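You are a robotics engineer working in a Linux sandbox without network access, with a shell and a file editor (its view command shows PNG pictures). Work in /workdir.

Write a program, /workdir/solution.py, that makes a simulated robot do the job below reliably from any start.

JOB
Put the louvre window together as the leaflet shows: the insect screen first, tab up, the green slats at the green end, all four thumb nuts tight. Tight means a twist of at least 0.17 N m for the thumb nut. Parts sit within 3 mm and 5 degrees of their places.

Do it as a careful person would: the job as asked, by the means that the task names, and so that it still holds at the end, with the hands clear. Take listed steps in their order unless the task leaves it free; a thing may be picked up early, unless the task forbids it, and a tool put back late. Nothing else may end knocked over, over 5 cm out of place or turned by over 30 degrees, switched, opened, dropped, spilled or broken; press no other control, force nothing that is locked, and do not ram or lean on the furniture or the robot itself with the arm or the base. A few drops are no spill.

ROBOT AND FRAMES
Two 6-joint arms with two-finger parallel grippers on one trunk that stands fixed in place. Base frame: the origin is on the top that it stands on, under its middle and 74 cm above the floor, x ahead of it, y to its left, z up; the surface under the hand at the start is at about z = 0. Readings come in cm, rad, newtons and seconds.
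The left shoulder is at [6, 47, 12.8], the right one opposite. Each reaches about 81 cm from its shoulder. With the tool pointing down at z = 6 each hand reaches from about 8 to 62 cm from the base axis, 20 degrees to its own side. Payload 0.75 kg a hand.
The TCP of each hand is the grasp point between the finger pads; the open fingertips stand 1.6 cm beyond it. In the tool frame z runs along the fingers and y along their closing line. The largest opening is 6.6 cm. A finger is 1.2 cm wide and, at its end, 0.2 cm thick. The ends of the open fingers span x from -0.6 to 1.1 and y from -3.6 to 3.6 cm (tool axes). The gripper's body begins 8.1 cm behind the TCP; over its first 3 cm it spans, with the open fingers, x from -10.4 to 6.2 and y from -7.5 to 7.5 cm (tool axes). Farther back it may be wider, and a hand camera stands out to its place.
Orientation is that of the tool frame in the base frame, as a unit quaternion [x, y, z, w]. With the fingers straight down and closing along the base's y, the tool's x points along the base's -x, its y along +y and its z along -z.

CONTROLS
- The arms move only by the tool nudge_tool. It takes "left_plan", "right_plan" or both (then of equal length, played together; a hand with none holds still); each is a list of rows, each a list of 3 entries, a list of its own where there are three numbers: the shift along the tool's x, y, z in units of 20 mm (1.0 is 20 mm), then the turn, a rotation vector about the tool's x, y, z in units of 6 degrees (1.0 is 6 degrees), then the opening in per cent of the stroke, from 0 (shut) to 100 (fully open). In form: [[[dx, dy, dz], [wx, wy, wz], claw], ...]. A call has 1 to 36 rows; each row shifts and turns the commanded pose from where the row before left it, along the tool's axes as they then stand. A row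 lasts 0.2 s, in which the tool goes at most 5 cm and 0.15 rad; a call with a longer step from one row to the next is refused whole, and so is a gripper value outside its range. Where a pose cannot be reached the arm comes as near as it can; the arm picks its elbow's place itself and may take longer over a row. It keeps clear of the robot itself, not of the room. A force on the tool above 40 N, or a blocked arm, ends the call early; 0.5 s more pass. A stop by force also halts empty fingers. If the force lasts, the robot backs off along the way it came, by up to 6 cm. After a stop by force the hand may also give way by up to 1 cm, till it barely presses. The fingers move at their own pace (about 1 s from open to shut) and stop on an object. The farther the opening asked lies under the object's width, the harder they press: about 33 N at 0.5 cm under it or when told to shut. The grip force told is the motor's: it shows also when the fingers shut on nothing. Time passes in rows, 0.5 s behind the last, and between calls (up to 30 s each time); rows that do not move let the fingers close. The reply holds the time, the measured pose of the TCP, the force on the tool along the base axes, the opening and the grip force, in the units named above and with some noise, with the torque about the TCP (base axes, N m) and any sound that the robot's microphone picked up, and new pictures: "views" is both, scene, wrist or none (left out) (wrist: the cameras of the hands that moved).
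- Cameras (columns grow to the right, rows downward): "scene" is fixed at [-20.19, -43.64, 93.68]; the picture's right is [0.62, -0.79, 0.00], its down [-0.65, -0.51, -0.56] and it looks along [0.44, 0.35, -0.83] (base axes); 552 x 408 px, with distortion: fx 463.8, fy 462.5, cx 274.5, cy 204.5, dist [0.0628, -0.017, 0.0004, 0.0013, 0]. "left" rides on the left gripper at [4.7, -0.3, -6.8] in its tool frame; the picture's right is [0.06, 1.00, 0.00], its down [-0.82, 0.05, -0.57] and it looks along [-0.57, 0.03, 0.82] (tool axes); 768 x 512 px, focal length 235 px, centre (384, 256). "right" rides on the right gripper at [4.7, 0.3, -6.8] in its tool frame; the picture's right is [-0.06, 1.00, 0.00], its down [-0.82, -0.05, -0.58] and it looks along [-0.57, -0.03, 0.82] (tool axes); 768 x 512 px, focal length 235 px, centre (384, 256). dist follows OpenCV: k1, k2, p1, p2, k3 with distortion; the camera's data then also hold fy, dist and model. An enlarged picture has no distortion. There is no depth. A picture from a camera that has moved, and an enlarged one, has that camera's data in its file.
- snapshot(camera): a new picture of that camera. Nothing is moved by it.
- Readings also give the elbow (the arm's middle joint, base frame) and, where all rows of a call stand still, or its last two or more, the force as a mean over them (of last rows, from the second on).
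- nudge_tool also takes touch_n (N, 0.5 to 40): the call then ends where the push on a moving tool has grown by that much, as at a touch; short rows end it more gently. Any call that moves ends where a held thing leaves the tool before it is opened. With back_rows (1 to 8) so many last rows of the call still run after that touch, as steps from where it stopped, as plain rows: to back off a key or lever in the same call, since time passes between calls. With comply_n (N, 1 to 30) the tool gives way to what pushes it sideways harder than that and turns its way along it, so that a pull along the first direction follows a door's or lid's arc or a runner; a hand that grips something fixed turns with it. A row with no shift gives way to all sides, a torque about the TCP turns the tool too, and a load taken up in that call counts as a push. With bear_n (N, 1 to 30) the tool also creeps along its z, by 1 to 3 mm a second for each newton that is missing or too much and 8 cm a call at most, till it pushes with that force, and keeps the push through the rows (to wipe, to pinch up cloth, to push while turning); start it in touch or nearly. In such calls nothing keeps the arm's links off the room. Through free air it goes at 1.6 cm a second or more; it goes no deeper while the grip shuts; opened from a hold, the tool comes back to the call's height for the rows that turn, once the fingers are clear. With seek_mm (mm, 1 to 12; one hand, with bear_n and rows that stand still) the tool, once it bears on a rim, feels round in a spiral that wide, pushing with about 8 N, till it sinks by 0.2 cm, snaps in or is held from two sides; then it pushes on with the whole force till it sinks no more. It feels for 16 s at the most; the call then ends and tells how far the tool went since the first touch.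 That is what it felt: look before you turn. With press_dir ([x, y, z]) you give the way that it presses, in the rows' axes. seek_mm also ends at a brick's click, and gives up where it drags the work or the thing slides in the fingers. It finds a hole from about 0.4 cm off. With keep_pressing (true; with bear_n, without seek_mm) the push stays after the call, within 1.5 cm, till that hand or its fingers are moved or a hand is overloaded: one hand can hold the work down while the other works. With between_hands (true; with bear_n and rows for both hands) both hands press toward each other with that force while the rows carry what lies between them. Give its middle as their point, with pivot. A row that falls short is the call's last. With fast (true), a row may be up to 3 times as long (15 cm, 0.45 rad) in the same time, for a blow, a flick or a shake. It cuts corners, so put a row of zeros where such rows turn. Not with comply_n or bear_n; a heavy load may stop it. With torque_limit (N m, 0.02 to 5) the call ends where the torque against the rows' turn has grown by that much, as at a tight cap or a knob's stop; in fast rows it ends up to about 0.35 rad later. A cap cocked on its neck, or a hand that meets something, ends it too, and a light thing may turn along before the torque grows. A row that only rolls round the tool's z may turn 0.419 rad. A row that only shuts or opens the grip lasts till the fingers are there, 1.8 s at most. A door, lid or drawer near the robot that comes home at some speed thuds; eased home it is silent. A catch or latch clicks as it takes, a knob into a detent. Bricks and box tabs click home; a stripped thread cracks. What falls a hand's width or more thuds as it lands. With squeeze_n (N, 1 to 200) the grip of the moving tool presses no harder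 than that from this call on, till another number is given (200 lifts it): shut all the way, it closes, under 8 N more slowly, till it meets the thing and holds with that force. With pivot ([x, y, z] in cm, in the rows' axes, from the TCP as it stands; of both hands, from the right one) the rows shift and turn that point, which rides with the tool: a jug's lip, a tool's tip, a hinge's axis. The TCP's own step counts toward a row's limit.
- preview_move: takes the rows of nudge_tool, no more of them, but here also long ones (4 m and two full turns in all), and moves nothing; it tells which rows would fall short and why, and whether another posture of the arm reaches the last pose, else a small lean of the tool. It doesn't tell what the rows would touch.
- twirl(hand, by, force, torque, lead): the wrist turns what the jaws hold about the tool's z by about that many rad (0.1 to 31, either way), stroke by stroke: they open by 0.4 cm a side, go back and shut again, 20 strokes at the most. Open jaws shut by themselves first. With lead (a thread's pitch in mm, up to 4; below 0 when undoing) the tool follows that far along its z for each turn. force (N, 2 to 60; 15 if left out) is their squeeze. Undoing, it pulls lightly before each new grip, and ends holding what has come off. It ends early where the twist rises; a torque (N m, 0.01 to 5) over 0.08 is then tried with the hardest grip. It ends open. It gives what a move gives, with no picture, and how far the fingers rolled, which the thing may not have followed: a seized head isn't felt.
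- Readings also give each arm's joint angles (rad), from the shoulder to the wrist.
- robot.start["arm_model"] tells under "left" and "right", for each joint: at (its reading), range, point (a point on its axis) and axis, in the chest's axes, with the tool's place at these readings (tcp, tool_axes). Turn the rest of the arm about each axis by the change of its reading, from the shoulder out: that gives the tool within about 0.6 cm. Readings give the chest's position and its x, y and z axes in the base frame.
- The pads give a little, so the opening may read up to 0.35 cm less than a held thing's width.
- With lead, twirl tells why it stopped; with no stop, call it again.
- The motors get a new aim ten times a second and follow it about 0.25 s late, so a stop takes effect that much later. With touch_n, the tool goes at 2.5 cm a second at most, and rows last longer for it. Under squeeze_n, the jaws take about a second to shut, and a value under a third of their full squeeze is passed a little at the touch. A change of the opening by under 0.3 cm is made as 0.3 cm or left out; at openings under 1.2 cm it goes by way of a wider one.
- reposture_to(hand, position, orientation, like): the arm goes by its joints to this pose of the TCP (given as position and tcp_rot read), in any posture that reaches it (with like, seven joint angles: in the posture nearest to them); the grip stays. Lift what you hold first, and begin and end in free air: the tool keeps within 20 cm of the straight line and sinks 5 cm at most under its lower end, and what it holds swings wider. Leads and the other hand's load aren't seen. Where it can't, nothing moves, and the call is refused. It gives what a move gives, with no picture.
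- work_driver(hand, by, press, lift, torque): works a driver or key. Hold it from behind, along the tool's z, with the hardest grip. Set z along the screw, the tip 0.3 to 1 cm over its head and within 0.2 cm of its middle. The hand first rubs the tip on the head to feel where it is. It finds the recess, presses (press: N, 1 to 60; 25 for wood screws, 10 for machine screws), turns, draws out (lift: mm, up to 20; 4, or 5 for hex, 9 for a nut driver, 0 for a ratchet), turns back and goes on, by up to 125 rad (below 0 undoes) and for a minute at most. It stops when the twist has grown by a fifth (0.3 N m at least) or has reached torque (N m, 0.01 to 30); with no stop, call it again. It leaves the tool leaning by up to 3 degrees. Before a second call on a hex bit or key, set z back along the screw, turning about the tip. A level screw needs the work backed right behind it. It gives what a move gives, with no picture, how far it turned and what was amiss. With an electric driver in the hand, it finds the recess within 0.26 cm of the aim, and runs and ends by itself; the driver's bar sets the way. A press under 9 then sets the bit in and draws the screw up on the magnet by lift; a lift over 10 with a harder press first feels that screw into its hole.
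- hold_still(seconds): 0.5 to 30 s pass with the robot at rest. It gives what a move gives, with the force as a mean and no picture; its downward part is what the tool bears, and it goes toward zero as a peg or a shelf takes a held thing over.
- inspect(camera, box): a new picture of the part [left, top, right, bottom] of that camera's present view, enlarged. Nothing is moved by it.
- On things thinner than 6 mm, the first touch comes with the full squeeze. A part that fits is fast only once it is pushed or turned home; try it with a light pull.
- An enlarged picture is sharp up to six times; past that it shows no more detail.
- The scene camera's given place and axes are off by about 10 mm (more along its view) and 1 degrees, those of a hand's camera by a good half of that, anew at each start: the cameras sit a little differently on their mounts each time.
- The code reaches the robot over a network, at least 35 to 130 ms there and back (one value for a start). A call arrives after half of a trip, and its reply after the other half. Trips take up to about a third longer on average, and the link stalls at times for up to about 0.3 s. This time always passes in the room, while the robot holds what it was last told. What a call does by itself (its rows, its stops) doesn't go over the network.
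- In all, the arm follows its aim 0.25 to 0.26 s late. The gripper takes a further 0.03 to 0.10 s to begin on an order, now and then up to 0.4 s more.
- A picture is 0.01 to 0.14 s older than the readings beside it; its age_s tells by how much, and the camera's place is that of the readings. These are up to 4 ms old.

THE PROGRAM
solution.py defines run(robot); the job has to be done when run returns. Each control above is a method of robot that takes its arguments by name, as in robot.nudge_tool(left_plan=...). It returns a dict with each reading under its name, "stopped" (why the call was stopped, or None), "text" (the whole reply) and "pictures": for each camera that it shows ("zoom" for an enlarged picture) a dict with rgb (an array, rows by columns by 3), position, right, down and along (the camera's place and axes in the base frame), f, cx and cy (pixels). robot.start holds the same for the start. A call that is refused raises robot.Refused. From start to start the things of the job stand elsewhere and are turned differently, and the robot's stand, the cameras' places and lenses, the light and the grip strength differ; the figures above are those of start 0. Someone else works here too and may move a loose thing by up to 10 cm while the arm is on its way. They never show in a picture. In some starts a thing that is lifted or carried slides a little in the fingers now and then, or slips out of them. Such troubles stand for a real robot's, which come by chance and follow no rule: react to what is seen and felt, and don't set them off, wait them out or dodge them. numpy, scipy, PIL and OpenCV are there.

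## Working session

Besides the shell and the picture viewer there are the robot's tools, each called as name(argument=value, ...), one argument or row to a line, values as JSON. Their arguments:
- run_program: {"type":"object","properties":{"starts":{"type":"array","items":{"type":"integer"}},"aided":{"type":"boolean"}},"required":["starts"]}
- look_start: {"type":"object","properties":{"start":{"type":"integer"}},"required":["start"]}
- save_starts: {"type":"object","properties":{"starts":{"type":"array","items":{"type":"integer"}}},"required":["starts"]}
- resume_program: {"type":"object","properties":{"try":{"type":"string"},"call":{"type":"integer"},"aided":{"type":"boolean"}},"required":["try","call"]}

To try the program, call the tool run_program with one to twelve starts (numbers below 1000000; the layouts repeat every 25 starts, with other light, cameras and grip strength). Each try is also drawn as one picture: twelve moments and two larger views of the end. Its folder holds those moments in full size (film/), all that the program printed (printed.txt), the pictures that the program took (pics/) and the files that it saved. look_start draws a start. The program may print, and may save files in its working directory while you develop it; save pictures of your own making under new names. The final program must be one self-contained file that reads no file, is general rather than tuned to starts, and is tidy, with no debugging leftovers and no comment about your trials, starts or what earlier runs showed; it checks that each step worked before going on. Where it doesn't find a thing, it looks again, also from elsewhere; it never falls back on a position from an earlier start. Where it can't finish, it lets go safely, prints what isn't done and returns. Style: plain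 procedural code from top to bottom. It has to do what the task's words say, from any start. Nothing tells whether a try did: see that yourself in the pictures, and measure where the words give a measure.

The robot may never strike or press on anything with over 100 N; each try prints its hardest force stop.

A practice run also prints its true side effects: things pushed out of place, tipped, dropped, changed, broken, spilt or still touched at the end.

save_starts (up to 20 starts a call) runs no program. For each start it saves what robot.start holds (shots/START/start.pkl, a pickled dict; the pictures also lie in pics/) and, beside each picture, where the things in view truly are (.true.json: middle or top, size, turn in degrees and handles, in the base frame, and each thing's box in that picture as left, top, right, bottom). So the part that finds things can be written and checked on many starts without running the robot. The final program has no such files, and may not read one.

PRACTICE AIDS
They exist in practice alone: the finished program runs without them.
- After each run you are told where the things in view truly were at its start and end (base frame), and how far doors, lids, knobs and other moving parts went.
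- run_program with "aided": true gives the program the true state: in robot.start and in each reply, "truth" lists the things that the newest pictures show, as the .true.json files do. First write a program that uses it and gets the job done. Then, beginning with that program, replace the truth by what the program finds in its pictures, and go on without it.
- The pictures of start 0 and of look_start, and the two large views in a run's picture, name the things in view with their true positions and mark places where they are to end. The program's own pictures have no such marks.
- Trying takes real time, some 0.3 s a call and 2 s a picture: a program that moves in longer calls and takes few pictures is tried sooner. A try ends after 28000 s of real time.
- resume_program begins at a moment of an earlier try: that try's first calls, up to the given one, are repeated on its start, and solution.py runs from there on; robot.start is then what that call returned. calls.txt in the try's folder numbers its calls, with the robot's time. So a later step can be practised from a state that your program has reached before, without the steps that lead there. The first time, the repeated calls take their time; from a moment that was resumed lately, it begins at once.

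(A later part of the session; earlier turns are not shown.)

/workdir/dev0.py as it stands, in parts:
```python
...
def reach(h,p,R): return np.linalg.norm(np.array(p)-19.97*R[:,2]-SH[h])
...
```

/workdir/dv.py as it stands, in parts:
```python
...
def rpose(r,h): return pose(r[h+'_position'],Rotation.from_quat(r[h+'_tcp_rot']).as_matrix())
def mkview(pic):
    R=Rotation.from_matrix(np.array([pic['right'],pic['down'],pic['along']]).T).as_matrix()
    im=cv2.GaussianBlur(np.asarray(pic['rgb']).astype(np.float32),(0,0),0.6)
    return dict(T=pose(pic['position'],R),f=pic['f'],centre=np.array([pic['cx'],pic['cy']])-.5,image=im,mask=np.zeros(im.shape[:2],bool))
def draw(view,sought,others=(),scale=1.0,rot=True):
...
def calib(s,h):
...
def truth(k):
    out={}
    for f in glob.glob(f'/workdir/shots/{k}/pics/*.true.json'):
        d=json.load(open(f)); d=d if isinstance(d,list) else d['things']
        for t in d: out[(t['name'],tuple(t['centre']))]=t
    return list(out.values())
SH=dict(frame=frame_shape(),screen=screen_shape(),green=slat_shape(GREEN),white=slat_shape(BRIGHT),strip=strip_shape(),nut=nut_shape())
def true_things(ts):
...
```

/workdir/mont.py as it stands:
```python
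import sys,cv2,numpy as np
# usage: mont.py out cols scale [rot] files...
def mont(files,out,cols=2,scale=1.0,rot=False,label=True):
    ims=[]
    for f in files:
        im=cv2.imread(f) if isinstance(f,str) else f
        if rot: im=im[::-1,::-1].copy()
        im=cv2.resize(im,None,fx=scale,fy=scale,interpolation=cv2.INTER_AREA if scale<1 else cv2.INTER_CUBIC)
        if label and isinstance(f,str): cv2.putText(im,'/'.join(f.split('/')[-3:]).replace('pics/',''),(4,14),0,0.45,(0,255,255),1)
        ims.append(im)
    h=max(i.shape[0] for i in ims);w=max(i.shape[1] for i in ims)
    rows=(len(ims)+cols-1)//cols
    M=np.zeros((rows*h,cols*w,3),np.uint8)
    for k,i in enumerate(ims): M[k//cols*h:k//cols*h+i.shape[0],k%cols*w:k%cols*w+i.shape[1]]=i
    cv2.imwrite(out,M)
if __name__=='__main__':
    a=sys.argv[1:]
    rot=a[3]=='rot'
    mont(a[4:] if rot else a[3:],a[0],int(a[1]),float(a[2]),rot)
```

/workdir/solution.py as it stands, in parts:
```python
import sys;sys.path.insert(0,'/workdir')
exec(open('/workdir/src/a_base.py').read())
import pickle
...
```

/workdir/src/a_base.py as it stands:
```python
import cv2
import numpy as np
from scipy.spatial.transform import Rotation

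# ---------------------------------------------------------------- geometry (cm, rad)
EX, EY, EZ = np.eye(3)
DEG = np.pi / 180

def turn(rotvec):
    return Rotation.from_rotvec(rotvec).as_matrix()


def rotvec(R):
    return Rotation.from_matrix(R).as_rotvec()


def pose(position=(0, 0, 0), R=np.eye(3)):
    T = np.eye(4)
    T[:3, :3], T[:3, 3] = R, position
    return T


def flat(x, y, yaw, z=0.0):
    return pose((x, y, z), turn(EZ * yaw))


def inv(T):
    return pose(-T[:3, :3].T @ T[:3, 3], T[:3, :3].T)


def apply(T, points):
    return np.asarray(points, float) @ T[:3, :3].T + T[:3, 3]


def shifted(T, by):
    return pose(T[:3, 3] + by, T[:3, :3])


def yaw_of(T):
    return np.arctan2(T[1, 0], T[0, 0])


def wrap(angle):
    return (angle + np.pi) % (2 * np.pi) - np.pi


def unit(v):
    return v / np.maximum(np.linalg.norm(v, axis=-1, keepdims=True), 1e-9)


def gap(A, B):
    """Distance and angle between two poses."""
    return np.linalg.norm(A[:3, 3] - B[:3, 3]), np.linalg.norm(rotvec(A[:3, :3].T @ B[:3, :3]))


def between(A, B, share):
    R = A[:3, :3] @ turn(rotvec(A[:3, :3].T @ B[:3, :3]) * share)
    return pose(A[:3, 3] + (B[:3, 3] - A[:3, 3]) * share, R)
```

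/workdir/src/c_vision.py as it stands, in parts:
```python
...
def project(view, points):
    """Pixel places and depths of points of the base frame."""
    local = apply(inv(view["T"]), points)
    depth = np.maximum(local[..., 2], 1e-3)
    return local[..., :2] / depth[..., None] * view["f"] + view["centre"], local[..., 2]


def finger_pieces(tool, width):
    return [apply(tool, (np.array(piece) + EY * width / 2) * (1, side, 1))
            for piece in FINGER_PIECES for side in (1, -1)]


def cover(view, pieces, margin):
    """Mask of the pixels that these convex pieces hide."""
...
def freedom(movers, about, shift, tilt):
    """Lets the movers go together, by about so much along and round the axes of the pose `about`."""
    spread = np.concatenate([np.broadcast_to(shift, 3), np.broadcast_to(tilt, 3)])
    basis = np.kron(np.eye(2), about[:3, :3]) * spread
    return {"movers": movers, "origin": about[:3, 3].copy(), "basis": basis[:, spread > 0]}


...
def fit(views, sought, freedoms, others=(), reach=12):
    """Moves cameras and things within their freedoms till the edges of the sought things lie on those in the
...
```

View /workdir/v/a.png

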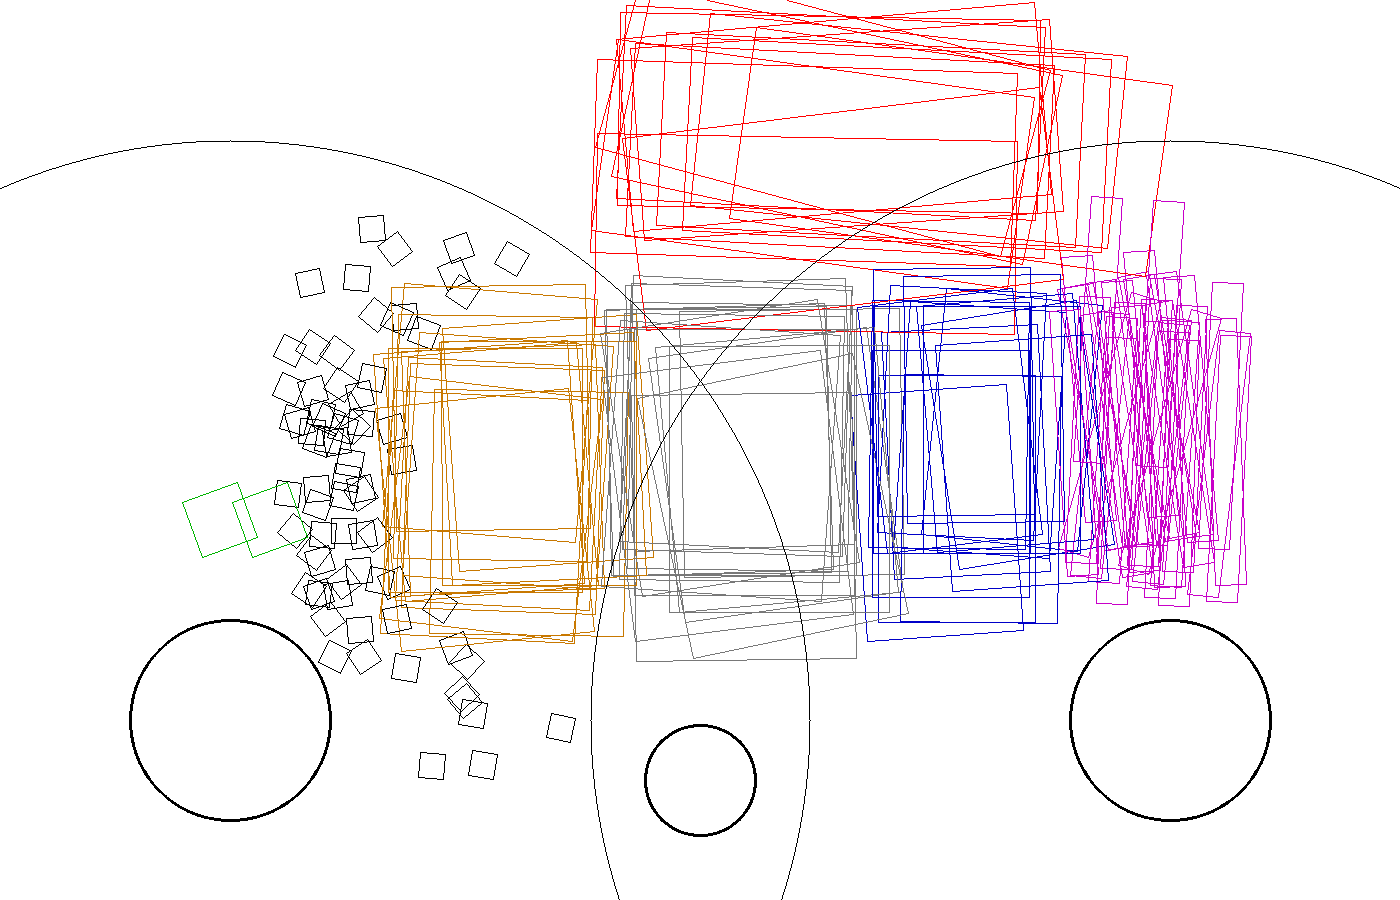

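```bash
cd /workdir && python3 - <<'E'
s=open('src/a_base.py').read()
s=s.replace('''def turn(rotvec):
    return Rotation.from_rotvec(rotvec).as_matrix()''','''def turn(vector):
    return cv2.Rodrigues(np.array(vector, float))[0]''')
s=s.replace("import numpy as np\n","import numpy as np\nfrom scipy.optimize import least_squares\n")
open('src/a_base.py','w').write(s)
s=open('src/c_vision.py').read()
s+='''

def search(view, thing, centre, radius, yaws, count, slack=1):
    """Likely poses of a level thing round a centre, from its top edges in the picture redrawn as a plan."""
    cell, rows, z = 0.25, thing["shape"]["edges"], thing["T"][2, 3]
    top = rows[np.abs(rows[:, 5]) < 0.1, 2]
    top = top.max() if thing["kind"] != "screen" else SCREEN_H
    rows = rows[(np.abs(rows[:, 2] - top) < 0.02) & (np.abs(rows[:, 5]) < 0.1)]
    rows = rows[::max(1, len(rows) // 70)]
    rim, size = int(np.linalg.norm(rows[:, :2], axis=1).max() / cell) + 2, 2 * int(radius / cell) + 1
    axis = (np.arange(size + 2 * rim) - rim - size // 2) * cell
    ground = np.stack(np.broadcast_arrays(centre[0] + axis, centre[1] + axis[:, None], z + top), 2)
    pixels, depth = project(view, ground)
    pixels = np.clip(pixels, -9, 9000).astype(np.float32)
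    plan = cv2.remap(cv2.GaussianBlur(view["image"], (0, 0), 1.0), pixels, None, cv2.INTER_LINEAR)
    unseen = cv2.remap(view["mask"].view(np.uint8), pixels, None, cv2.INTER_NEAREST, borderValue=1) | (depth < 1)
    unseen = cv2.dilate(unseen, np.ones((3, 3))) > 0
    level = cv2.blur(plan.mean(2), (3, 3))[..., None] + 30
    slopes = [cv2.Sobel(plan, -1, *order) / 4 / level for order in ((1, 0), (0, 1))]
    steps, found = {}, []
    for yaw in yaws:
        R = turn(EZ * yaw)
        across = np.cross(EZ, rows[:, 3:6])
        across = across * np.sign(np.sum(across * rows[:, 12:15], 1))[:, None] @ R.T
        ways = np.rint(np.arctan2(across[:, 1], across[:, 0]) / np.pi * 8).astype(int) % 16
        score = 0
        for (x, y, _), way, mix in zip(np.rint(rows[:, :3] @ R.T / cell).astype(int) + rim, ways, rows[:, 15]):
            if (way, mix) not in steps:
                c, s = np.cos(way * np.pi / 8), np.sin(way * np.pi / 8)
                along, aside = c * slopes[0] + s * slopes[1], c * slopes[1] - s * slopes[0]
                along, aside = [np.linalg.norm(slope, axis=2) * 0.58 if mix == ANY else slope @ MIXES[int(mix)]
                                for slope in (along, aside)]
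                step = np.where(unseen, 0, np.maximum(along - 1.5 * np.abs(aside), 0)).astype(np.float32) ** 2
                step = cv2.dilate(step / (step + 0.15 ** 2), np.ones((2 * slack + 1, 2 * slack + 1)))
                steps[way, mix] = np.where(unseen, np.float32(0.3), step)
            score = score + steps[way, mix][y:y + size, x:x + size]
        score = cv2.GaussianBlur(score / len(rows), (0, 0), slack)
        peaks = np.argwhere((score == cv2.dilate(score, np.ones((7, 7)))) & (score > 0.36))
        found += [(score[y, x], flat(centre[0] + axis[x + rim], centre[1] + axis[y + rim], yaw, z)) for y, x in peaks]
    best = []
    for _, T in sorted(found, key=lambda item: -item[0])[:600]:
        if len(best) < count and all(np.abs(apply(T, rows[::9, :3]) - apply(other, rows[::9, :3])).max() > 1.5
                                     and (thing["kind"] != "nut" or gap(T, other)[0] > 1.5) for other in best):
            best.append(T)
    return best
'''
open('src/c_vision.py','w').write(s)
E
cat > t_search.py <<'E'
from dv import *
import sys
kind=sys.argv[1];h=sys.argv[2]
ims=[]
for k in [0,1,2,3,4,5,6,7,8,9,10,11,12,13,14,16,20,24]:
    s=pickle.load(open(f'shots/{k}/start.pkl','rb'));tt=true_things(truth(k))
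    tool=rpose(s,h);v=mkview(s['pictures'][h]);v['T']=v['T']@calib(s,h);v['mask']=cover(v,finger_pieces(tool,6.6),5)
    me=[t for t in tt if t['kind']==kind];z=me[0]['T'][2,3]
    th=dict(kind=kind,T=flat(0,0,0,z),shape=SH[kind]);t0=time.time()
    c={'frame':(32,-5),'screen':(33,-28),'strip':(36,-45),'nut':(35,30)}.get(kind,(32,18))
    C=search(v,th,c,20,[0] if kind=='nut' else np.arange(-90,90,4)*DEG,6,2 if kind in('frame','screen') else 1);t1=time.time();o=[];best=None
    for T in C:
        for fl in ((0,np.pi) if kind=='frame' else (0,)):
            th['T']=T@flat(0,0,fl);w=dict(v)
            q=fit([w],[th],[freedom([th],th['T'],(.6,.6,0),(0,0,3*DEG)),freedom([w],tool,.5,2*DEG)],reach=16)[0]
            d=min(me,key=lambda t:gap(t['T'],th['T'])[0]);e=inv(d['T'])@th['T']
            o.append((round(float(q[0]),2),q[1],round(float(np.linalg.norm(e[:2,3])),1),round(yaw_of(e)/DEG)))
            if best is None or q[0]>best[0]: best=(q[0],w,th['T'])
    print(k,round(t1-t0,1),round(time.time()-t1,1),sorted(o)[::-1][:5],o[0])
    if best: th['T']=best[2];ims.append(draw(best[1],[th]))
mont(ims,'v/a.png',5,.5)
E
python3 t_search.py frame right; python3 t_search.py frame left
```

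```text
0 0.1 0.8 [(0.78, 522, 0.4, 2), (0.71, 479, 4.3, 2), (0.64, 588, 3.5, 2), (0.58, 521, 0.3, -178), (0.55, 490, 3.8, -178)] (0.78, 522, 0.4, 2)
1 0.1 0.8 [(0.7, 622, 1.0, 3), (0.7, 622, 0.4, 1), (0.61, 536, 3.6, 1), (0.61, 536, 3.2, 0), (0.57, 465, 7.3, 1)] (0.7, 622, 0.4, 1)
2 0.1 0.8 [(0.79, 552, 1.1, 3), (0.79, 552, 1.1, 0), (0.79, 552, 1.0, 3), (0.74, 524, 4.2, 3), (0.74, 523, 3.9, 4)] (0.79, 552, 1.0, 3)
3 0.2 0.8 [(0.74, 422, 1.0, -3), (0.74, 422, 0.5, -1), (0.69, 392, 3.6, -1), (0.69, 392, 3.2, 0), (0.63, 423, 1.2, 177)] (0.74, 422, 0.5, -1)
4 0.2 0.9 [(0.76, 500, 0.6, -3), (0.75, 500, 0.3, -2), (0.66, 464, 3.7, -2), (0.64, 550, 4.2, -2), (0.64, 550, 3.6, -2)] (0.75, 500, 0.3, -2)
5 0.1 0.8 [(0.69, 544, 0.1, -1), (0.65, 501, 3.6, -1), (0.65, 501, 3.4, 0), (0.59, 452, 7.7, -1), (0.54, 585, 4.0, -1)] (0.69, 544, 0.1, -1)
6 0.1 0.8 [(0.71, 388, 0.9, -5), (0.71, 388, 0.3, -3), (0.7, 388, 1.3, -6), (0.6, 379, 0.9, 175), (0.6, 379, 0.2, 177)] (0.71, 388, 0.9, -5)
7 0.1 0.9 [(0.61, 552, 0.9, 1), (0.6, 552, 0.0, -2), (0.6, 551, 0.4, -4), (0.58, 514, 3.9, -2), (0.56, 473, 7.6, -2)] (0.6, 552, 0.0, -2)
8 0.1 0.9 [(0.76, 541, 0.9, -2), (0.71, 497, 4.0, -1), (0.62, 553, 0.9, 178), (0.6, 504, 3.5, 180), (0.57, 562, 3.7, -1)] (0.4, 498, 20.6, -2)
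9 0.2 0.9 [(0.76, 614, 1.5, 0), (0.67, 541, 3.6, 0), (0.67, 541, 3.2, -1), (0.64, 505, 7.5, 1), (0.64, 505, 7.3, 2)] (0.76, 614, 1.5, 0)
10 0.1 0.8 [(0.81, 387, 0.8, 2), (0.81, 387, 0.7, -1), (0.81, 387, 0.7, -3), (0.81, 387, 0.5, 1), (0.76, 364, 3.9, 0)] (0.81, 387, 0.5, 1)
11 0.1 0.9 [(0.76, 647, 2.1, -6), (0.76, 647, 1.8, -5), (0.66, 569, 2.8, -4), (0.66, 569, 2.3, -6), (0.62, 520, 6.7, -4)] (0.76, 647, 1.8, -5)
12 0.1 0.8 [(0.75, 526, 0.4, -1), (0.75, 525, 0.6, -2), (0.65, 482, 3.8, -1), (0.63, 571, 4.6, -3), (0.63, 571, 4.1, -1)] (0.75, 526, 0.4, -1)
13 0.1 0.9 [(0.77, 480, 1.7, -6), (0.77, 480, 1.2, -6), (0.77, 480, 1.1, -5), (0.62, 520, 4.7, -6), (0.62, 520, 4.3, -4)] (0.6, 480, 1.1, 175)
14 0.2 1.0 [(0.53, 605, 0.2, 4), (0.46, 591, 0.2, -176), (0.41, 589, 3.8, 4), (0.41, 550, 7.9, 4), (0.37, 565, 3.3, -176)] (0.46, 591, 0.2, -176)
16 0.2 1.0 [(0.8, 450, 0.9, -2), (0.75, 411, 3.4, -1), (0.75, 411, 3.0, -1), (0.68, 383, 6.8, -1), (0.63, 449, 1.1, 179)] (0.8, 450, 0.9, -2)
20 0.2 0.9 [(0.79, 417, 1.8, -4), (0.79, 417, 1.7, -1), (0.75, 390, 4.3, -1), (0.75, 390, 3.6, -1), (0.66, 358, 8.0, -1)] (0.79, 417, 1.7, -1)
24 0.1 0.8 [(0.86, 440, 0.6, 1), (0.81, 405, 3.9, 1), (0.81, 405, 3.5, 2), (0.81, 405, 2.8, 0), (0.69, 444, 0.7, -179)] (0.86, 440, 0.6, 1)
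0 0.1 0.8 [(0.72, 263, 2.1, 0), (0.71, 267, 1.4, -2), (0.71, 266, 1.4, 0), (0.71, 256, 1.4, 177), (0.7, 257, 1.4, 179)] (0.72, 263, 2.1, 0)
1 0.1 0.8 [(0.79, 244, 3.9, 1), (0.79, 244, 3.4, 1), (0.77, 255, 0.8, 2), (0.63, 267, 7.5, 1), (0.6, 319, 4.1, 1)] (0.77, 255, 0.8, 2)
2 0.2 0.9 [(0.34, 439, 15.5, -3), (0.33, 454, 15.6, 176), (0.33, 447, 15.2, -1), (0.33, 407, 16.4, 2), (0.33, 406, 16.5, 4)] (0.33, 447, 15.2, -1)
3 0.1 1.0 [(0.73, 466, 0.8, 1), (0.66, 386, 3.4, 2), (0.66, 386, 3.1, 2), (0.65, 370, 7.6, 1), (0.65, 370, 7.0, 1)] (0.73, 466, 0.8, 1)
4 0.1 0.7 [(0.68, 276, 0.4, -2), (0.67, 276, 0.4, 178), (0.67, 275, 1.9, -4), (0.67, 275, 0.5, -2), (0.67, 271, 0.4, 178)] (0.67, 275, 0.5, -2)
5 0.1 0.9 [(0.73, 443, 0.5, -1), (0.71, 389, 5.0, -2), (0.71, 388, 4.6, -2), (0.71, 388, 3.5, 0), (0.63, 382, 8.7, -3)] (0.73, 443, 0.5, -1)
6 0.1 0.7 [(0.58, 310, 1.7, 2), (0.57, 310, 1.8, 2), (0.51, 307, 4.4, 0), (0.51, 307, 4.1, 0), (0.5, 311, 1.9, -179)] (0.57, 310, 1.8, 2)
7 0.1 0.7 [(0.72, 279, 2.7, -3), (0.7, 285, 1.8, -4), (0.7, 285, 1.1, -5), (0.65, 279, 2.4, 175), (0.62, 254, 5.9, -4)] (0.72, 279, 2.7, -3)
8 0.2 1.2 [(0.72, 454, 0.7, -2), (0.68, 411, 5.2, -2), (0.68, 411, 4.5, -3), (0.68, 411, 4.3, -3), (0.63, 367, 8.4, -3)] (0.72, 454, 0.7, -2)
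9 0.2 1.2 [(0.74, 540, 0.6, -1), (0.74, 540, 0.5, -1), (0.62, 485, 4.0, 0), (0.62, 484, 3.2, 0), (0.57, 489, 3.5, -1)] (0.74, 540, 0.5, -1)
10 0.2 0.8 [(0.77, 335, 0.5, -1), (0.77, 335, 0.4, 0), (0.69, 362, 4.2, 0), (0.63, 345, 3.7, 0), (0.63, 345, 3.4, 0)] (0.63, 345, 3.4, 0)
11 0.1 0.9 [(0.74, 295, 1.6, -4), (0.67, 312, 2.4, -4), (0.59, 354, 6.2, -4), (0.56, 311, 5.1, -4), (0.56, 311, 4.9, -3)] (0.74, 295, 1.6, -4)
12 0.1 0.8 [(0.74, 308, 1.1, -1), (0.65, 285, 4.9, -1), (0.65, 285, 3.1, 1), (0.56, 305, 1.1, 178), (0.52, 289, 2.8, 180)] (0.16, 385, 8.6, 8)
13 0.1 0.8 [(0.74, 346, 0.7, -1), (0.74, 346, 0.6, -1), (0.64, 315, 3.3, -1), (0.6, 337, 7.4, -1), (0.54, 346, 0.7, 179)] (0.48, 315, 3.0, 179)
14 0.2 0.7 [(0.78, 312, 2.8, 7), (0.78, 312, 2.2, 3), (0.78, 312, 1.4, 4), (0.73, 281, 7.2, 4), (0.6, 304, 1.4, -176)] (0.22, 369, 6.2, -178)
16 0.1 0.8 [(0.79, 514, 1.7, 3), (0.78, 514, 1.9, 3), (0.65, 490, 2.1, 4), (0.65, 489, 2.9, 3), (0.65, 489, 2.6, 3)] (0.79, 514, 1.7, 3)
20 0.2 0.8 [(0.75, 500, 3.0, 6), (0.75, 500, 1.5, 3), (0.57, 506, 1.5, -177), (0.55, 529, 2.5, 3), (0.55, 527, 2.0, 3)] (0.75, 500, 1.5, 3)
24 0.1 0.7 [(0.66, 331, 1.2, 2), (0.66, 331, 1.2, -1), (0.66, 331, 1.2, -1), (0.59, 341, 3.8, 0), (0.54, 332, 1.1, 178)] (0.66, 331, 1.2, -1)
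```

```bash
cd /workdir && sed -i 's/print(k,round(t1-t0,1),round(time.time()-t1,1),sorted(o)\[::-1\]\[:5\],o\[0\])/print(k,sorted(o)[::-1][:6])/' t_search.py && for a in "screen right" "strip right" "green left" "white left" "nut left"; do echo $a; python3 t_search.py $a | tr -d ' ' | head -12; done
```

```text
screen right
0[(0.84,166,0.5,1),(0.71,179,1.2,4),(0.64,167,0.8,-7),(0.63,168,1.1,-5),(0.55,174,0.3,10),(0.53,124,12.7,-1)]
1[(0.72,196,2.4,2),(0.71,196,2.2,-2),(0.65,197,0.9,1),(0.48,197,1.8,6),(0.47,197,1.3,-6),(0.42,198,1.2,-8)]
2[(0.77,173,2.2,6),(0.77,173,1.9,4),(0.77,173,1.6,2),(0.7,173,2.3,-1),(0.39,198,12.8,4),(0.3,174,2.4,12)]
3[(0.6,198,0.9,2),(0.6,198,0.6,0),(0.6,198,0.1,-2),(0.33,209,5.1,13),(0.26,188,24.9,2),(0.25,200,1.1,10)]
4[(0.76,202,0.5,-4),(0.73,203,1.2,-2),(0.63,201,0.8,2),(0.58,126,11.9,1),(0.57,152,12.7,-3),(0.48,205,2.9,-1)]
5[(0.72,200,0.8,-4),(0.72,200,0.5,-2),(0.71,200,0.5,0),(0.7,200,0.3,2),(0.42,202,3.6,2),(0.33,197,1.3,6)]
6[(0.73,160,3.2,-4),(0.73,160,2.9,-2),(0.57,160,4.1,-5),(0.44,162,6.0,-5),(0.39,197,23.1,84),(0.34,175,1.8,-3)]
7[(0.67,201,1.0,-5),(0.66,201,0.7,-3),(0.5,202,1.2,-2),(0.46,204,2.2,4),(0.42,158,13.0,-4),(0.34,158,13.1,4)]
8[(0.69,203,1.3,-3),(0.64,205,1.1,-6),(0.55,150,13.4,-4),(0.53,149,13.2,-2),(0.4,204,1.7,3),(0.37,203,1.4,4)]
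9[(0.78,196,2.0,0),(0.67,196,3.1,-2),(0.67,196,2.8,2),(0.54,145,23.4,0),(0.51,127,7.9,0),(0.44,200,2.0,-3)]
10[(0.7,197,1.1,-4),(0.7,197,0.5,2),(0.69,197,0.8,0),(0.68,197,1.0,-2),(0.48,203,2.9,0),(0.44,177,23.6,-1)]
11[(0.68,195,3.1,-5),(0.61,197,3.1,-2),(0.59,196,2.4,-5),(0.51,149,23.3,7),(0.5,149,23.4,4),(0.43,192,3.0,3)]
strip right
0[(0.97,155,0.7,1),(0.96,146,0.8,1),(0.86,133,2.6,1),(0.84,137,4.3,1),(0.83,121,2.7,1),(0.75,151,4.6,1)]
1[(0.92,159,1.7,0),(0.89,128,2.4,1),(0.84,132,1.9,1),(0.78,111,1.7,1),(0.7,158,5.1,0),(0.68,132,8.4,-2)]
2[(0.94,113,2.1,1),(0.92,119,2.4,1),(0.75,122,2.0,1),(0.75,96,5.1,0),(0.74,122,4.8,5),(0.72,128,3.2,2)]
3[(0.92,144,1.0,-2),(0.91,147,1.0,-2),(0.8,139,3.8,-2),(0.8,128,3.4,-2),(0.79,119,3.6,-2),(0.78,133,3.9,-2)]
4[(0.95,172,0.7,-1),(0.92,147,0.8,-1),(0.81,123,4.2,-3),(0.78,150,4.1,-1),(0.76,150,3.3,-1),(0.64,164,3.2,-2)]
5[(0.96,132,0.9,-1),(0.95,133,0.9,-4),(0.95,111,1.1,1),(0.95,111,1.0,-3),(0.77,93,4.7,-3),(0.63,150,7.0,-1)]
6[(0.9,126,5.2,0),(0.9,124,5.6,0),(0.77,106,9.0,2),(0.67,153,0.9,1),(0.65,154,1.7,0),(0.59,160,1.1,2)]
7[(0.93,151,1.7,-2),(0.9,143,1.9,-3),(0.77,148,4.4,-2),(0.77,129,4.8,-2),(0.76,129,2.2,-2),(0.75,142,1.3,0)]
8[(0.95,151,2.1,-2),(0.94,143,2.4,-1),(0.84,128,5.5,-1),(0.81,135,1.7,0),(0.81,119,6.2,-1),(0.71,152,1.7,-1)]
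9[(0.94,142,2.8,2),(0.94,141,2.7,0),(0.87,117,3.6,3),(0.8,131,4.2,3),(0.8,128,4.3,-1),(0.79,117,5.2,1)]
10[(0.96,127,0.2,0),(0.95,107,0.4,0),(0.87,118,4.6,1),(0.87,110,3.4,2),(0.8,111,3.7,0),(0.8,108,3.7,2)]
11[(0.89,131,4.3,-8),(0.87,132,3.2,-7),(0.72,129,4.3,-8),(0.71,115,3.4,-9),(0.65,118,4.3,-10),(0.61,127,8.9,-6)]
green left
0[(0.8,116,1.6,1),(0.79,116,1.6,180),(0.74,55,2.0,179),(0.74,54,2.2,0),(0.44,110,4.2,179)]
1[(0.85,116,0.4,1),(0.81,107,1.6,178),(0.8,108,1.2,1),(0.56,109,2.8,3),(0.56,97,4.8,178),(0.54,86,6.0,179)]
2[(0.92,102,2.3,180),(0.92,102,2.2,1),(0.67,110,2.3,0),(0.66,110,2.5,179),(0.46,105,6.8,175),(0.39,105,8.6,175)]
3[(0.87,102,2.0,180),(0.87,102,1.9,1),(0.86,102,2.5,3),(0.81,102,3.0,178),(0.72,99,0.8,0),(0.72,99,0.7,178)]
4[(0.8,116,0.3,176),(0.79,116,0.5,-2),(0.75,100,1.1,176),(0.75,99,0.9,-2),(0.18,43,4.9,171)]
5[(0.86,116,2.0,178),(0.86,115,2.0,-1),(0.79,116,0.4,-1),(0.79,116,0.2,177),(0.52,109,4.2,0),(0.49,102,6.3,175)]
6[(0.7,116,1.5,2),(0.54,103,25.0,176),(0.54,103,24.9,-3),(0.49,116,3.3,4)]
7[(0.75,116,1.4,0),(0.75,116,1.2,176),(0.75,116,1.2,-3),(0.61,68,22.5,-2),(0.38,116,3.5,-3),(0.27,116,5.8,-3)]
8[(0.67,102,0.7,176),(0.64,63,2.1,177),(0.64,62,1.8,0),(0.63,64,2.2,179),(0.61,66,4.0,178),(0.6,67,3.7,0)]
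9[(0.82,102,1.0,177),(0.82,102,0.6,0),(0.76,94,0.8,-1),(0.74,94,2.1,1),(0.74,94,0.7,177)]
10[(0.86,116,1.2,1),(0.84,116,1.2,179),(0.78,116,0.9,179),(0.77,116,0.8,0),(0.57,102,6.2,3)]
11[(0.8,111,0.3,176),(0.79,114,0.8,-2),(0.54,43,1.2,177),(0.53,43,1.3,-2)]
white left
0[(0.94,116,1.5,179),(0.94,110,1.4,180),(0.94,108,1.6,1),(0.81,116,4.3,180),(0.78,116,1.9,2),(0.77,116,1.8,-180)]
1[(0.81,116,0.1,1),(0.8,116,4.1,1),(0.62,116,0.5,1),(0.49,115,0.7,1),(0.42,109,4.2,1),(0.38,116,4.6,3)]
2[(0.92,88,3.0,2),(0.87,102,4.1,1),(0.7,116,3.6,0),(0.67,116,4.0,1),(0.58,112,2.5,0),(0.42,116,3.6,-1)]
3[(0.95,102,0.9,0),(0.95,102,0.8,179),(0.8,102,3.7,0),(0.75,102,0.8,179),(0.74,102,0.8,0),(0.59,102,2.5,1)]
4[(0.96,116,0.4,-2),(0.95,116,0.3,-2),(0.74,116,4.0,-2),(0.68,113,0.8,-2),(0.61,100,3.1,-2),(0.17,93,4.3,4)]
5[(0.95,116,0.6,178),(0.86,116,0.2,177),(0.86,116,0.2,-1),(0.82,115,2.3,178),(0.51,116,0.9,177),(0.38,116,3.1,177)]
6[(0.91,106,1.6,1),(0.79,105,1.8,1),(0.71,116,3.6,1),(0.71,116,1.7,2),(0.52,102,5.0,2),(0.49,102,4.6,-1)]
7[(0.97,116,0.9,-3),(0.96,116,0.9,176),(0.9,116,1.8,176),(0.9,116,1.7,-3),(0.68,116,1.7,-2),(0.62,116,2.0,-2)]
8[(0.96,102,1.0,177),(0.91,102,1.4,177),(0.88,102,3.3,176),(0.61,116,13.4,92),(0.47,105,1.0,175),(0.32,116,2.9,177)]
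9[(0.89,102,3.9,178),(0.87,102,1.3,180),(0.86,103,0.5,178),(0.68,107,0.7,176),(0.59,109,21.4,-178),(0.57,111,21.7,3)]
10[(0.88,116,3.9,0),(0.88,116,0.6,179),(0.88,116,0.6,0),(0.8,116,0.6,0),(0.46,116,4.0,0),(0.46,102,0.5,0)]
11[(0.94,103,0.5,176),(0.85,102,0.1,176),(0.76,102,3.1,175),(0.66,104,1.2,-2),(0.65,104,1.1,176),(0.56,91,1.7,-2)]
nut left
0[(0.83,56,2.5,155),(0.83,56,2.5,80),(0.83,56,2.4,74)]
1[(0.66,56,0.6,108),(0.64,56,0.4,73)]
2[(0.74,56,3.0,95),(0.73,56,4.6,-157)]
3[(0.71,56,1.6,99),(0.7,56,1.7,82)]
4[(0.78,49,1.9,-62),(0.74,56,1.5,100)]
5[(0.79,56,1.8,4),(0.75,56,2.3,74),(0.73,56,2.2,-173),(0.72,56,1.9,88)]
6[(0.65,56,0.9,161),(0.56,56,2.2,102),(0.53,56,2.7,-141)]
7[(0.76,56,0.8,96),(0.73,56,2.6,53),(0.68,21,1.3,82)]
8[(0.58,56,2.2,54)]
9[(0.91,14,1.9,122),(0.73,56,2.0,-160),(0.72,56,1.8,101),(0.7,56,2.0,128)]
10[(0.77,56,0.7,121),(0.71,56,0.6,99),(0.69,56,0.5,52)]
11[(0.79,56,1.5,-65),(0.72,53,1.5,125)]
```

```bash
cd /workdir && cat > t.py <<'E'
from dv import *
np.set_printoptions(precision=3)
log=pickle.load(open('runs/009_start0/log.pkl','rb'))
for r in log:
    c=list(r['pictures'])[0]
    if c=='scene': print(r.keys(),r['text'])
    if c in('left','right'):
        M=inv(rpose(r,c))@mkview(r['pictures'][c])['T'];print(c,M[:3,3],rotvec(M[:3,:3]),round(yaw_of(rpose(r,c))/DEG))
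s=pickle.load(open('shots/0/start.pkl','rb'));print(s.keys());print(s['arm_model']['left']['tcp'],s['arm_model']['left']['tool_axes'],s['arm_model']['left']['at'],s['left_position'],s['left_joint angles'])
E
python3 t.py
```

```text
right [ 4.657  0.238 -6.786] [-0.47  -0.496  1.574] -90
right [ 4.679  0.241 -6.781] [-0.47  -0.496  1.574] -90
right [ 4.662  0.21  -6.762] [-0.471 -0.496  1.573] -90
right [ 4.655  0.242 -6.755] [-0.471 -0.495  1.575] -90
right [ 4.637  0.223 -6.796] [-0.47  -0.495  1.572] -90
right [ 4.66   0.377 -6.747] [-0.468 -0.496  1.573] 180
right [ 4.679  0.328 -6.743] [-0.466 -0.497  1.574] -180
right [ 4.6    0.358 -6.776] [-0.467 -0.495  1.574] 180
right [ 4.623  0.361 -6.82 ] [-0.466 -0.497  1.573] -180
right [ 4.65   0.351 -6.753] [-0.468 -0.498  1.573] 180
right [ 4.653  0.329 -6.776] [-0.469 -0.496  1.574] -180
right [ 4.675  0.222 -6.754] [-0.471 -0.496  1.572] -90
left [ 4.756 -0.301 -6.797] [-0.488 -0.463  1.456] 90
left [ 4.728 -0.3   -6.78 ] [-0.488 -0.463  1.457] 90
left [ 4.729 -0.315 -6.808] [-0.49  -0.462  1.456] 90
dict_keys(['stopped', 'text', 'taken', 'truth', 'pictures']) taken
left [ 4.724 -0.285 -6.793] [-0.488 -0.462  1.458] 90
left [ 4.734 -0.302 -6.797] [-0.488 -0.463  1.457] 90
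left [ 4.735 -0.312 -6.809] [-0.488 -0.462  1.457] 90
left [ 4.735 -0.302 -6.826] [-0.489 -0.464  1.457] 90
dict_keys(['stopped', 'text', 'time', 'left_position', 'left_tcp_rot', 'left_ft_force', 'left_torque', 'left_width', 'left_gripper_force', 'left_joint angles', 'left_elbow', 'right_position', 'right_tcp_rot', 'right_ft_force', 'right_torque', 'right_width', 'right_gripper_force', 'right_joint angles', 'right_elbow', 'chest position', 'chest axes', 'pictures', 'arm_model'])
[35.36, 22.41, 11.33] [[-1.0, 0.0004, 0.0072], [0.0005, 1.0, 0.0067], [-0.0072, 0.0067, -1.0]] [0.69726, 0.08796, 0.0, 1.41825, 0.0, 1.64602, 0.69604] [35.38, 22.39, 24.11] [0.698, 0.087, 0.0, 1.419, 0.0, 1.646, 0.696]
```

```bash
cd /workdir && cat > src/d_arms.py <<'E'


# ---------------------------------------------------------------- arms

JOINTS = [0, 1, 3, 4, 5, 6]
DOWN = np.diag([-1.0, 1.0, -1.0])
TIPS, STROKE = 1.6, 6.6                         # fingertips beyond the TCP, largest opening
STRAIGHTEST_ELBOW = 0.45


def new_arm(robot, name):
    model, start = robot.start["arm_model"][name], robot.start
    arm = {key: np.array(model[key], float)[JOINTS] for key in ("at", "point", "axis", "range")}
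    arm["axis"] = unit(arm["axis"])
    arm["range"][2, 0] = STRAIGHTEST_ELBOW
    arm.update(robot=robot, name=name, side=1 if name == "left" else -1, held=None, opening=100.0,
               chest=pose(start["chest position"]), errors=np.zeros(9), learnt=np.zeros((2, 6)),
               home=pose(model["tcp"], Rotation.from_matrix(np.array(model["tool_axes"]).T).as_matrix()))
    take_reading(arm, start)
    arm["aim"], arm["command"] = arm["q"], forward(arm, arm["q"])[0]
    arm["shoulder"] = apply(arm["chest"], arm["point"][1])
    return arm


def forward(arm, q):
    """The tool pose that these joint angles read as, and its Jacobian."""
    T, axes, points = arm["chest"], [], []
    for axis, point, angle in zip(arm["axis"], arm["point"], q - arm["at"]):
        axes.append(T[:3, :3] @ axis)
        points.append(apply(T, point))
        R = turn(axis * angle)
        T = T @ pose(point - R @ point, R)
    T = T @ arm["home"]
    return T, np.hstack([np.cross(axes, T[:3, 3] - points), axes]).T


def twist(A, B):
    """The shift and turn, in base axes, that lead from pose A to pose B."""
    return np.concatenate([B[:3, 3] - A[:3, 3], rotvec(B[:3, :3] @ A[:3, :3].T)])


def solve(arm, T, q):
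    for _ in range(40):
        now, J = forward(arm, q)
        miss = twist(now, T)
        if np.abs(miss).max() < 2e-4:
            return q
        step = np.linalg.lstsq(J, miss, rcond=None)[0]
        q = q + step / max(1, np.abs(step).max() / 0.3)
    return None


def true_pose(arm, q, errors=None):
    """Where the tool really is; the errors are six joint offsets and a shift of the arm's foot."""
    errors = arm["errors"] if errors is None else errors
    return shifted(forward(arm, q + errors[:6])[0], errors[6:9])


def joints_for(arm, T, near=None):
    """The joint readings at which the tool is really at T, or None if that is out of reach."""
    offsets = arm["errors"][:6]
    q = solve(arm, shifted(T, -arm["errors"][6:]), (arm["q"] if near is None else near) + offsets)
    if q is not None and (q - offsets > arm["range"][:, 0]).all() and (q - offsets < arm["range"][:, 1] - 0.03).all():
        return q - offsets
    return None


def take_reading(arm, reply):
    name = arm["name"]
    angles = np.array(reply[name + "_joint angles"])[JOINTS]
    q = solve(arm, pose(reply[name + "_position"], Rotation.from_quat(reply[name + "_tcp_rot"]).as_matrix()), angles)
    arm["q"] = angles if q is None or np.abs(q - angles).max() > 0.01 else q
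    arm["tool"], arm["width"] = true_pose(arm, arm["q"]), reply[name + "_width"]
    if arm["held"]:
        arm["held"]["T"] = arm["tool"] @ arm["grip"]


def lag(arm, q, way):
    """How far each joint comes to rest from its aim, going up (way 1) or down (way -1)."""
    radius = np.linalg.norm(forward(arm, q)[1][:3, 0])
    rising = np.array([-5, 0, -3, -4, -5, -6]) / 1000 + arm["learnt"][0]
    falling = np.array([5, 0.92 * radius, 14, 4, 6, 6]) / 1000 + arm["learnt"][1]
    return np.where(way > 0, rising, falling)


def rows_to(arm, T):
    start, (distance, angle) = arm["command"], gap(arm["command"], T)
    count, rows = max(1, int(np.ceil(max(distance / 4.5, angle / 0.14)))), []
    for k in range(1, count + 1):
        there = between(start, T, k / count)
        step, arm["command"] = inv(arm["command"]) @ there, there
        rows.append([(step[:3, 3] / 2).tolist(), (rotvec(step[:3, :3]) / DEG / 6).tolist(), arm["opening"]])
    return rows


def still_rows(arm, count):
    return [[[0, 0, 0], [0, 0, 0], arm["opening"]]] * count


def note_reply(arm, reply, lost=False):
    """Takes the readings over; after a stop the command is where the tool is."""
    take_reading(arm, reply)
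    take_reading(arm["other"], reply)
    if lost or reply["stopped"]:
        arm["aim"], arm["command"] = arm["q"], forward(arm, arm["q"])[0]
        arm["astray"] = True
        if reply["stopped"]: dev_log("STOP", arm["name"], reply["stopped"]) #DEV
    dev_reply(arm, reply) #DEV
    return reply


def send(arm, rows, **options):
    for first in range(0, len(rows), 36):
        plan = {arm["name"] + "_plan": rows[first:first + 36]}
        reply = note_reply(arm, arm["robot"].nudge_tool(**plan, **options), "bear_n" in options)
        if reply["stopped"]:
            break
    return reply


def follow(arm, path, free=True, rest=0, **options):
    """Takes the tool through these true poses, one a row, with each joint led by its friction lag."""
    q = stuck = arm["q"]
    aim = np.clip(arm["aim"], q - lag(arm, q, -1), q - lag(arm, q, 1))
    way, run, aims = np.zeros(6), np.zeros(6), []
    for goal in path:
        q = joints_for(arm, goal, q)
        if q is None:
            raise RuntimeError(f"the {arm['name']} hand cannot reach {goal[:3, 3].round(1)}")
        onward = np.sign(q - stuck) == way
        moving = onward | (np.abs(q - stuck) > 0.0012)
        run = np.where(moving & ~onward, 0, run) + moving * np.abs(q - stuck)
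        way = np.where(moving, np.sign(q - stuck), way)
        aim, stuck = np.where(moving, q - lag(arm, q, way), aim), np.where(moving, q, stuck)
        aims.append(aim)
    arm["aim"] = aim
    rows = [row for aim in aims for row in rows_to(arm, forward(arm, aim)[0])]
    reply = send(arm, rows + still_rows(arm, rest), **options)
    if free and not reply["stopped"]:
        miss = np.where(run > 0.006, np.clip(arm["q"] - stuck, -0.015, 0.015), 0)
        arm["learnt"] = np.clip(arm["learnt"] + miss * np.where([way > 0, way < 0], 0.5, 0.25), -0.025, 0.025)
    return reply


def straight(A, B, step=2.0):
    """Poses along a straight line, eased at both ends."""
    distance, angle = gap(A, B)
    count = int(np.ceil(max(distance / step, angle / min(0.09, step / 15)))) + 1
    shares = np.arange(1, count + 1) / count
    return [between(A, B, share - 0.1 * np.sin(2 * np.pi * share)) for share in shares]


def move(arm, *goals, step=2.0, **options):
    starts = [arm["tool"], *goals]
    return follow(arm, [T for A, B in zip(starts, goals) for T in straight(A, B, step)], **options)


def resync(arm):
    """Gives the arm an absolute aim where it is, as the relative rows drift; for free air only."""
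    arm["aim"] = arm["q"] - (lag(arm, arm["q"], 1) + lag(arm, arm["q"], -1)) / 2
    arm["command"] = T = forward(arm, arm["aim"])[0]
    note_reply(arm, arm["robot"].reposture_to(hand=arm["name"], position=T[:3, 3].tolist(),
                                              orientation=Rotation.from_matrix(T[:3, :3]).as_quat().tolist(),
                                              like=np.insert(arm["aim"], 2, 0).tolist()))
    arm["astray"] = False
    arm["learnt"] = arm["learnt"] - 0.5 * arm["learnt"].mean(0)


def upright(x, y, z, yaw, lean=0.0):
    """A tool pose whose camera looks along `yaw`, with the fingers leaning that way from straight down."""
    return pose((x, y, z), turn(EZ * yaw) @ turn(-EY * lean) @ DOWN)


def in_reach(arm, T):
    """This pose, leant away from the shoulder and drawn in as far as the arm needs to get there."""
    out = unit((T[:3, 3] - arm["shoulder"]) * (1, 1, 0))
    for k in range(30):
        R = turn(np.cross(out, EZ) * min(k, 12) * 2.5 * DEG) @ T[:3, :3]
        leant = pose(T[:3, 3] - out * max(k - 12, 0), R)
        if np.linalg.norm(leant[:3, 3] - 20 * R[:, 2] - arm["shoulder"]) < 59.0:
            break
    return leant


def travel(arm, goal, height=15.0):
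    """Goes up to a safe height, over and down to the goal; the wrist turns the way its range allows."""
    start = arm["tool"]
    top = max(height, goal[2, 3])
    raised = shifted(start, EZ * max(top - start[2, 3], 0) * (start[2, 3] < height))
    over = shifted(goal, EZ * (top - goal[2, 3]))
    path = [in_reach(arm, T) for T in straight(start, raised)] if start[2, 3] < height - 0.5 else []
    first, last = posture(arm, in_reach(arm, raised), arm["q"][5]), posture(arm, in_reach(arm, over), 0)
    count = len(straight(raised, over))
    count = max(count, int(np.abs(last - first).max() / 0.09))
    for share in np.arange(1, count + 1) / count:
        share -= 0.1 * np.sin(2 * np.pi * share)
        R = true_pose(arm, first + (last - first) * share)[:3, :3]
        path.append(in_reach(arm, pose(clear_of_foot(arm, between(raised, over, share)[:3, 3], goal, start), R)))
    if top - goal[2, 3] > 0.1:
        path += [in_reach(arm, T) for T in straight(over, goal)[:-1]] + [goal]
    return follow(arm, path)


def clear_of_foot(arm, point, *ends):
    """Pushes a point of a path out to where the hand passes well clear of the arm's own foot."""
    least = min([22.0] + [np.linalg.norm((T[:3, 3] - arm["shoulder"])[:2]) for T in ends])
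    out = (point - arm["shoulder"]) * (1, 1, 0)
    return point + unit(out) * max(least - np.linalg.norm(out), 0)


def posture(arm, T, roll):
    """Joint angles for a pose, elbow up, with the wrist's roll nearest to this one."""
    out = T[:3, 3] - 20 * T[:3, 2] - arm["shoulder"]
    base = wrap(np.arctan2(out[1], out[0]) * arm["axis"][0, 2] - arm["side"] * 0 + arm["turned"])
    q = solve(arm, shifted(T, -arm["errors"][6:]), np.array([base, 0.1, 1.5, 0, 1.4, roll]))
    if q is None:
        raise RuntimeError(f"the {arm['name']} hand cannot reach {T[:3, 3].round(1)}")
    q = q - arm["errors"][:6]
    q[5] = roll + wrap(q[5] - roll)
    return q


def set_grip(arm, width, **options):
    """Opens or shuts the fingers to this width."""
    arm["opening"] = float(np.clip(width / STROKE * 100, 0, 100))
    return send(arm, still_rows(arm, 2), **options)
E
python3 - <<'E'
import pickle,numpy as np
s=pickle.load(open('/workdir/shots/0/start.pkl','rb'))
for h in ('left','right'):
    m=s['arm_model'][h];print(h,m['axis'],m['at'],m['tcp'])
E
```

```text
left [[0.0, 0.0, -1.0], [0.6422, 0.7666, 0.0], [0.0, 0.0, 0.0], [0.6422, 0.7666, 0.0], [-0.765, 0.6408, -0.0646], [0.6422, 0.7666, 0.0], [0.008, -0.0067, 0.9999]] [0.69726, 0.08796, 0.0, 1.41825, 0.0, 1.64602, 0.69604] [35.36, 22.41, 11.33]
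right [[0.0, 0.0, 1.0], [-0.8021, 0.5972, 0.0], [0.0, 0.0, 0.0], [-0.8021, 0.5972, 0.0], [0.5823, 0.782, 0.2225], [-0.8021, 0.5972, 0.0003], [-0.0088, -0.0114, -0.9999]] [0.93078, 0.44977, 0.0, 0.89675, 0.00035, 1.80956, 0.92869] [34.29, -9.01, 11.13]
```

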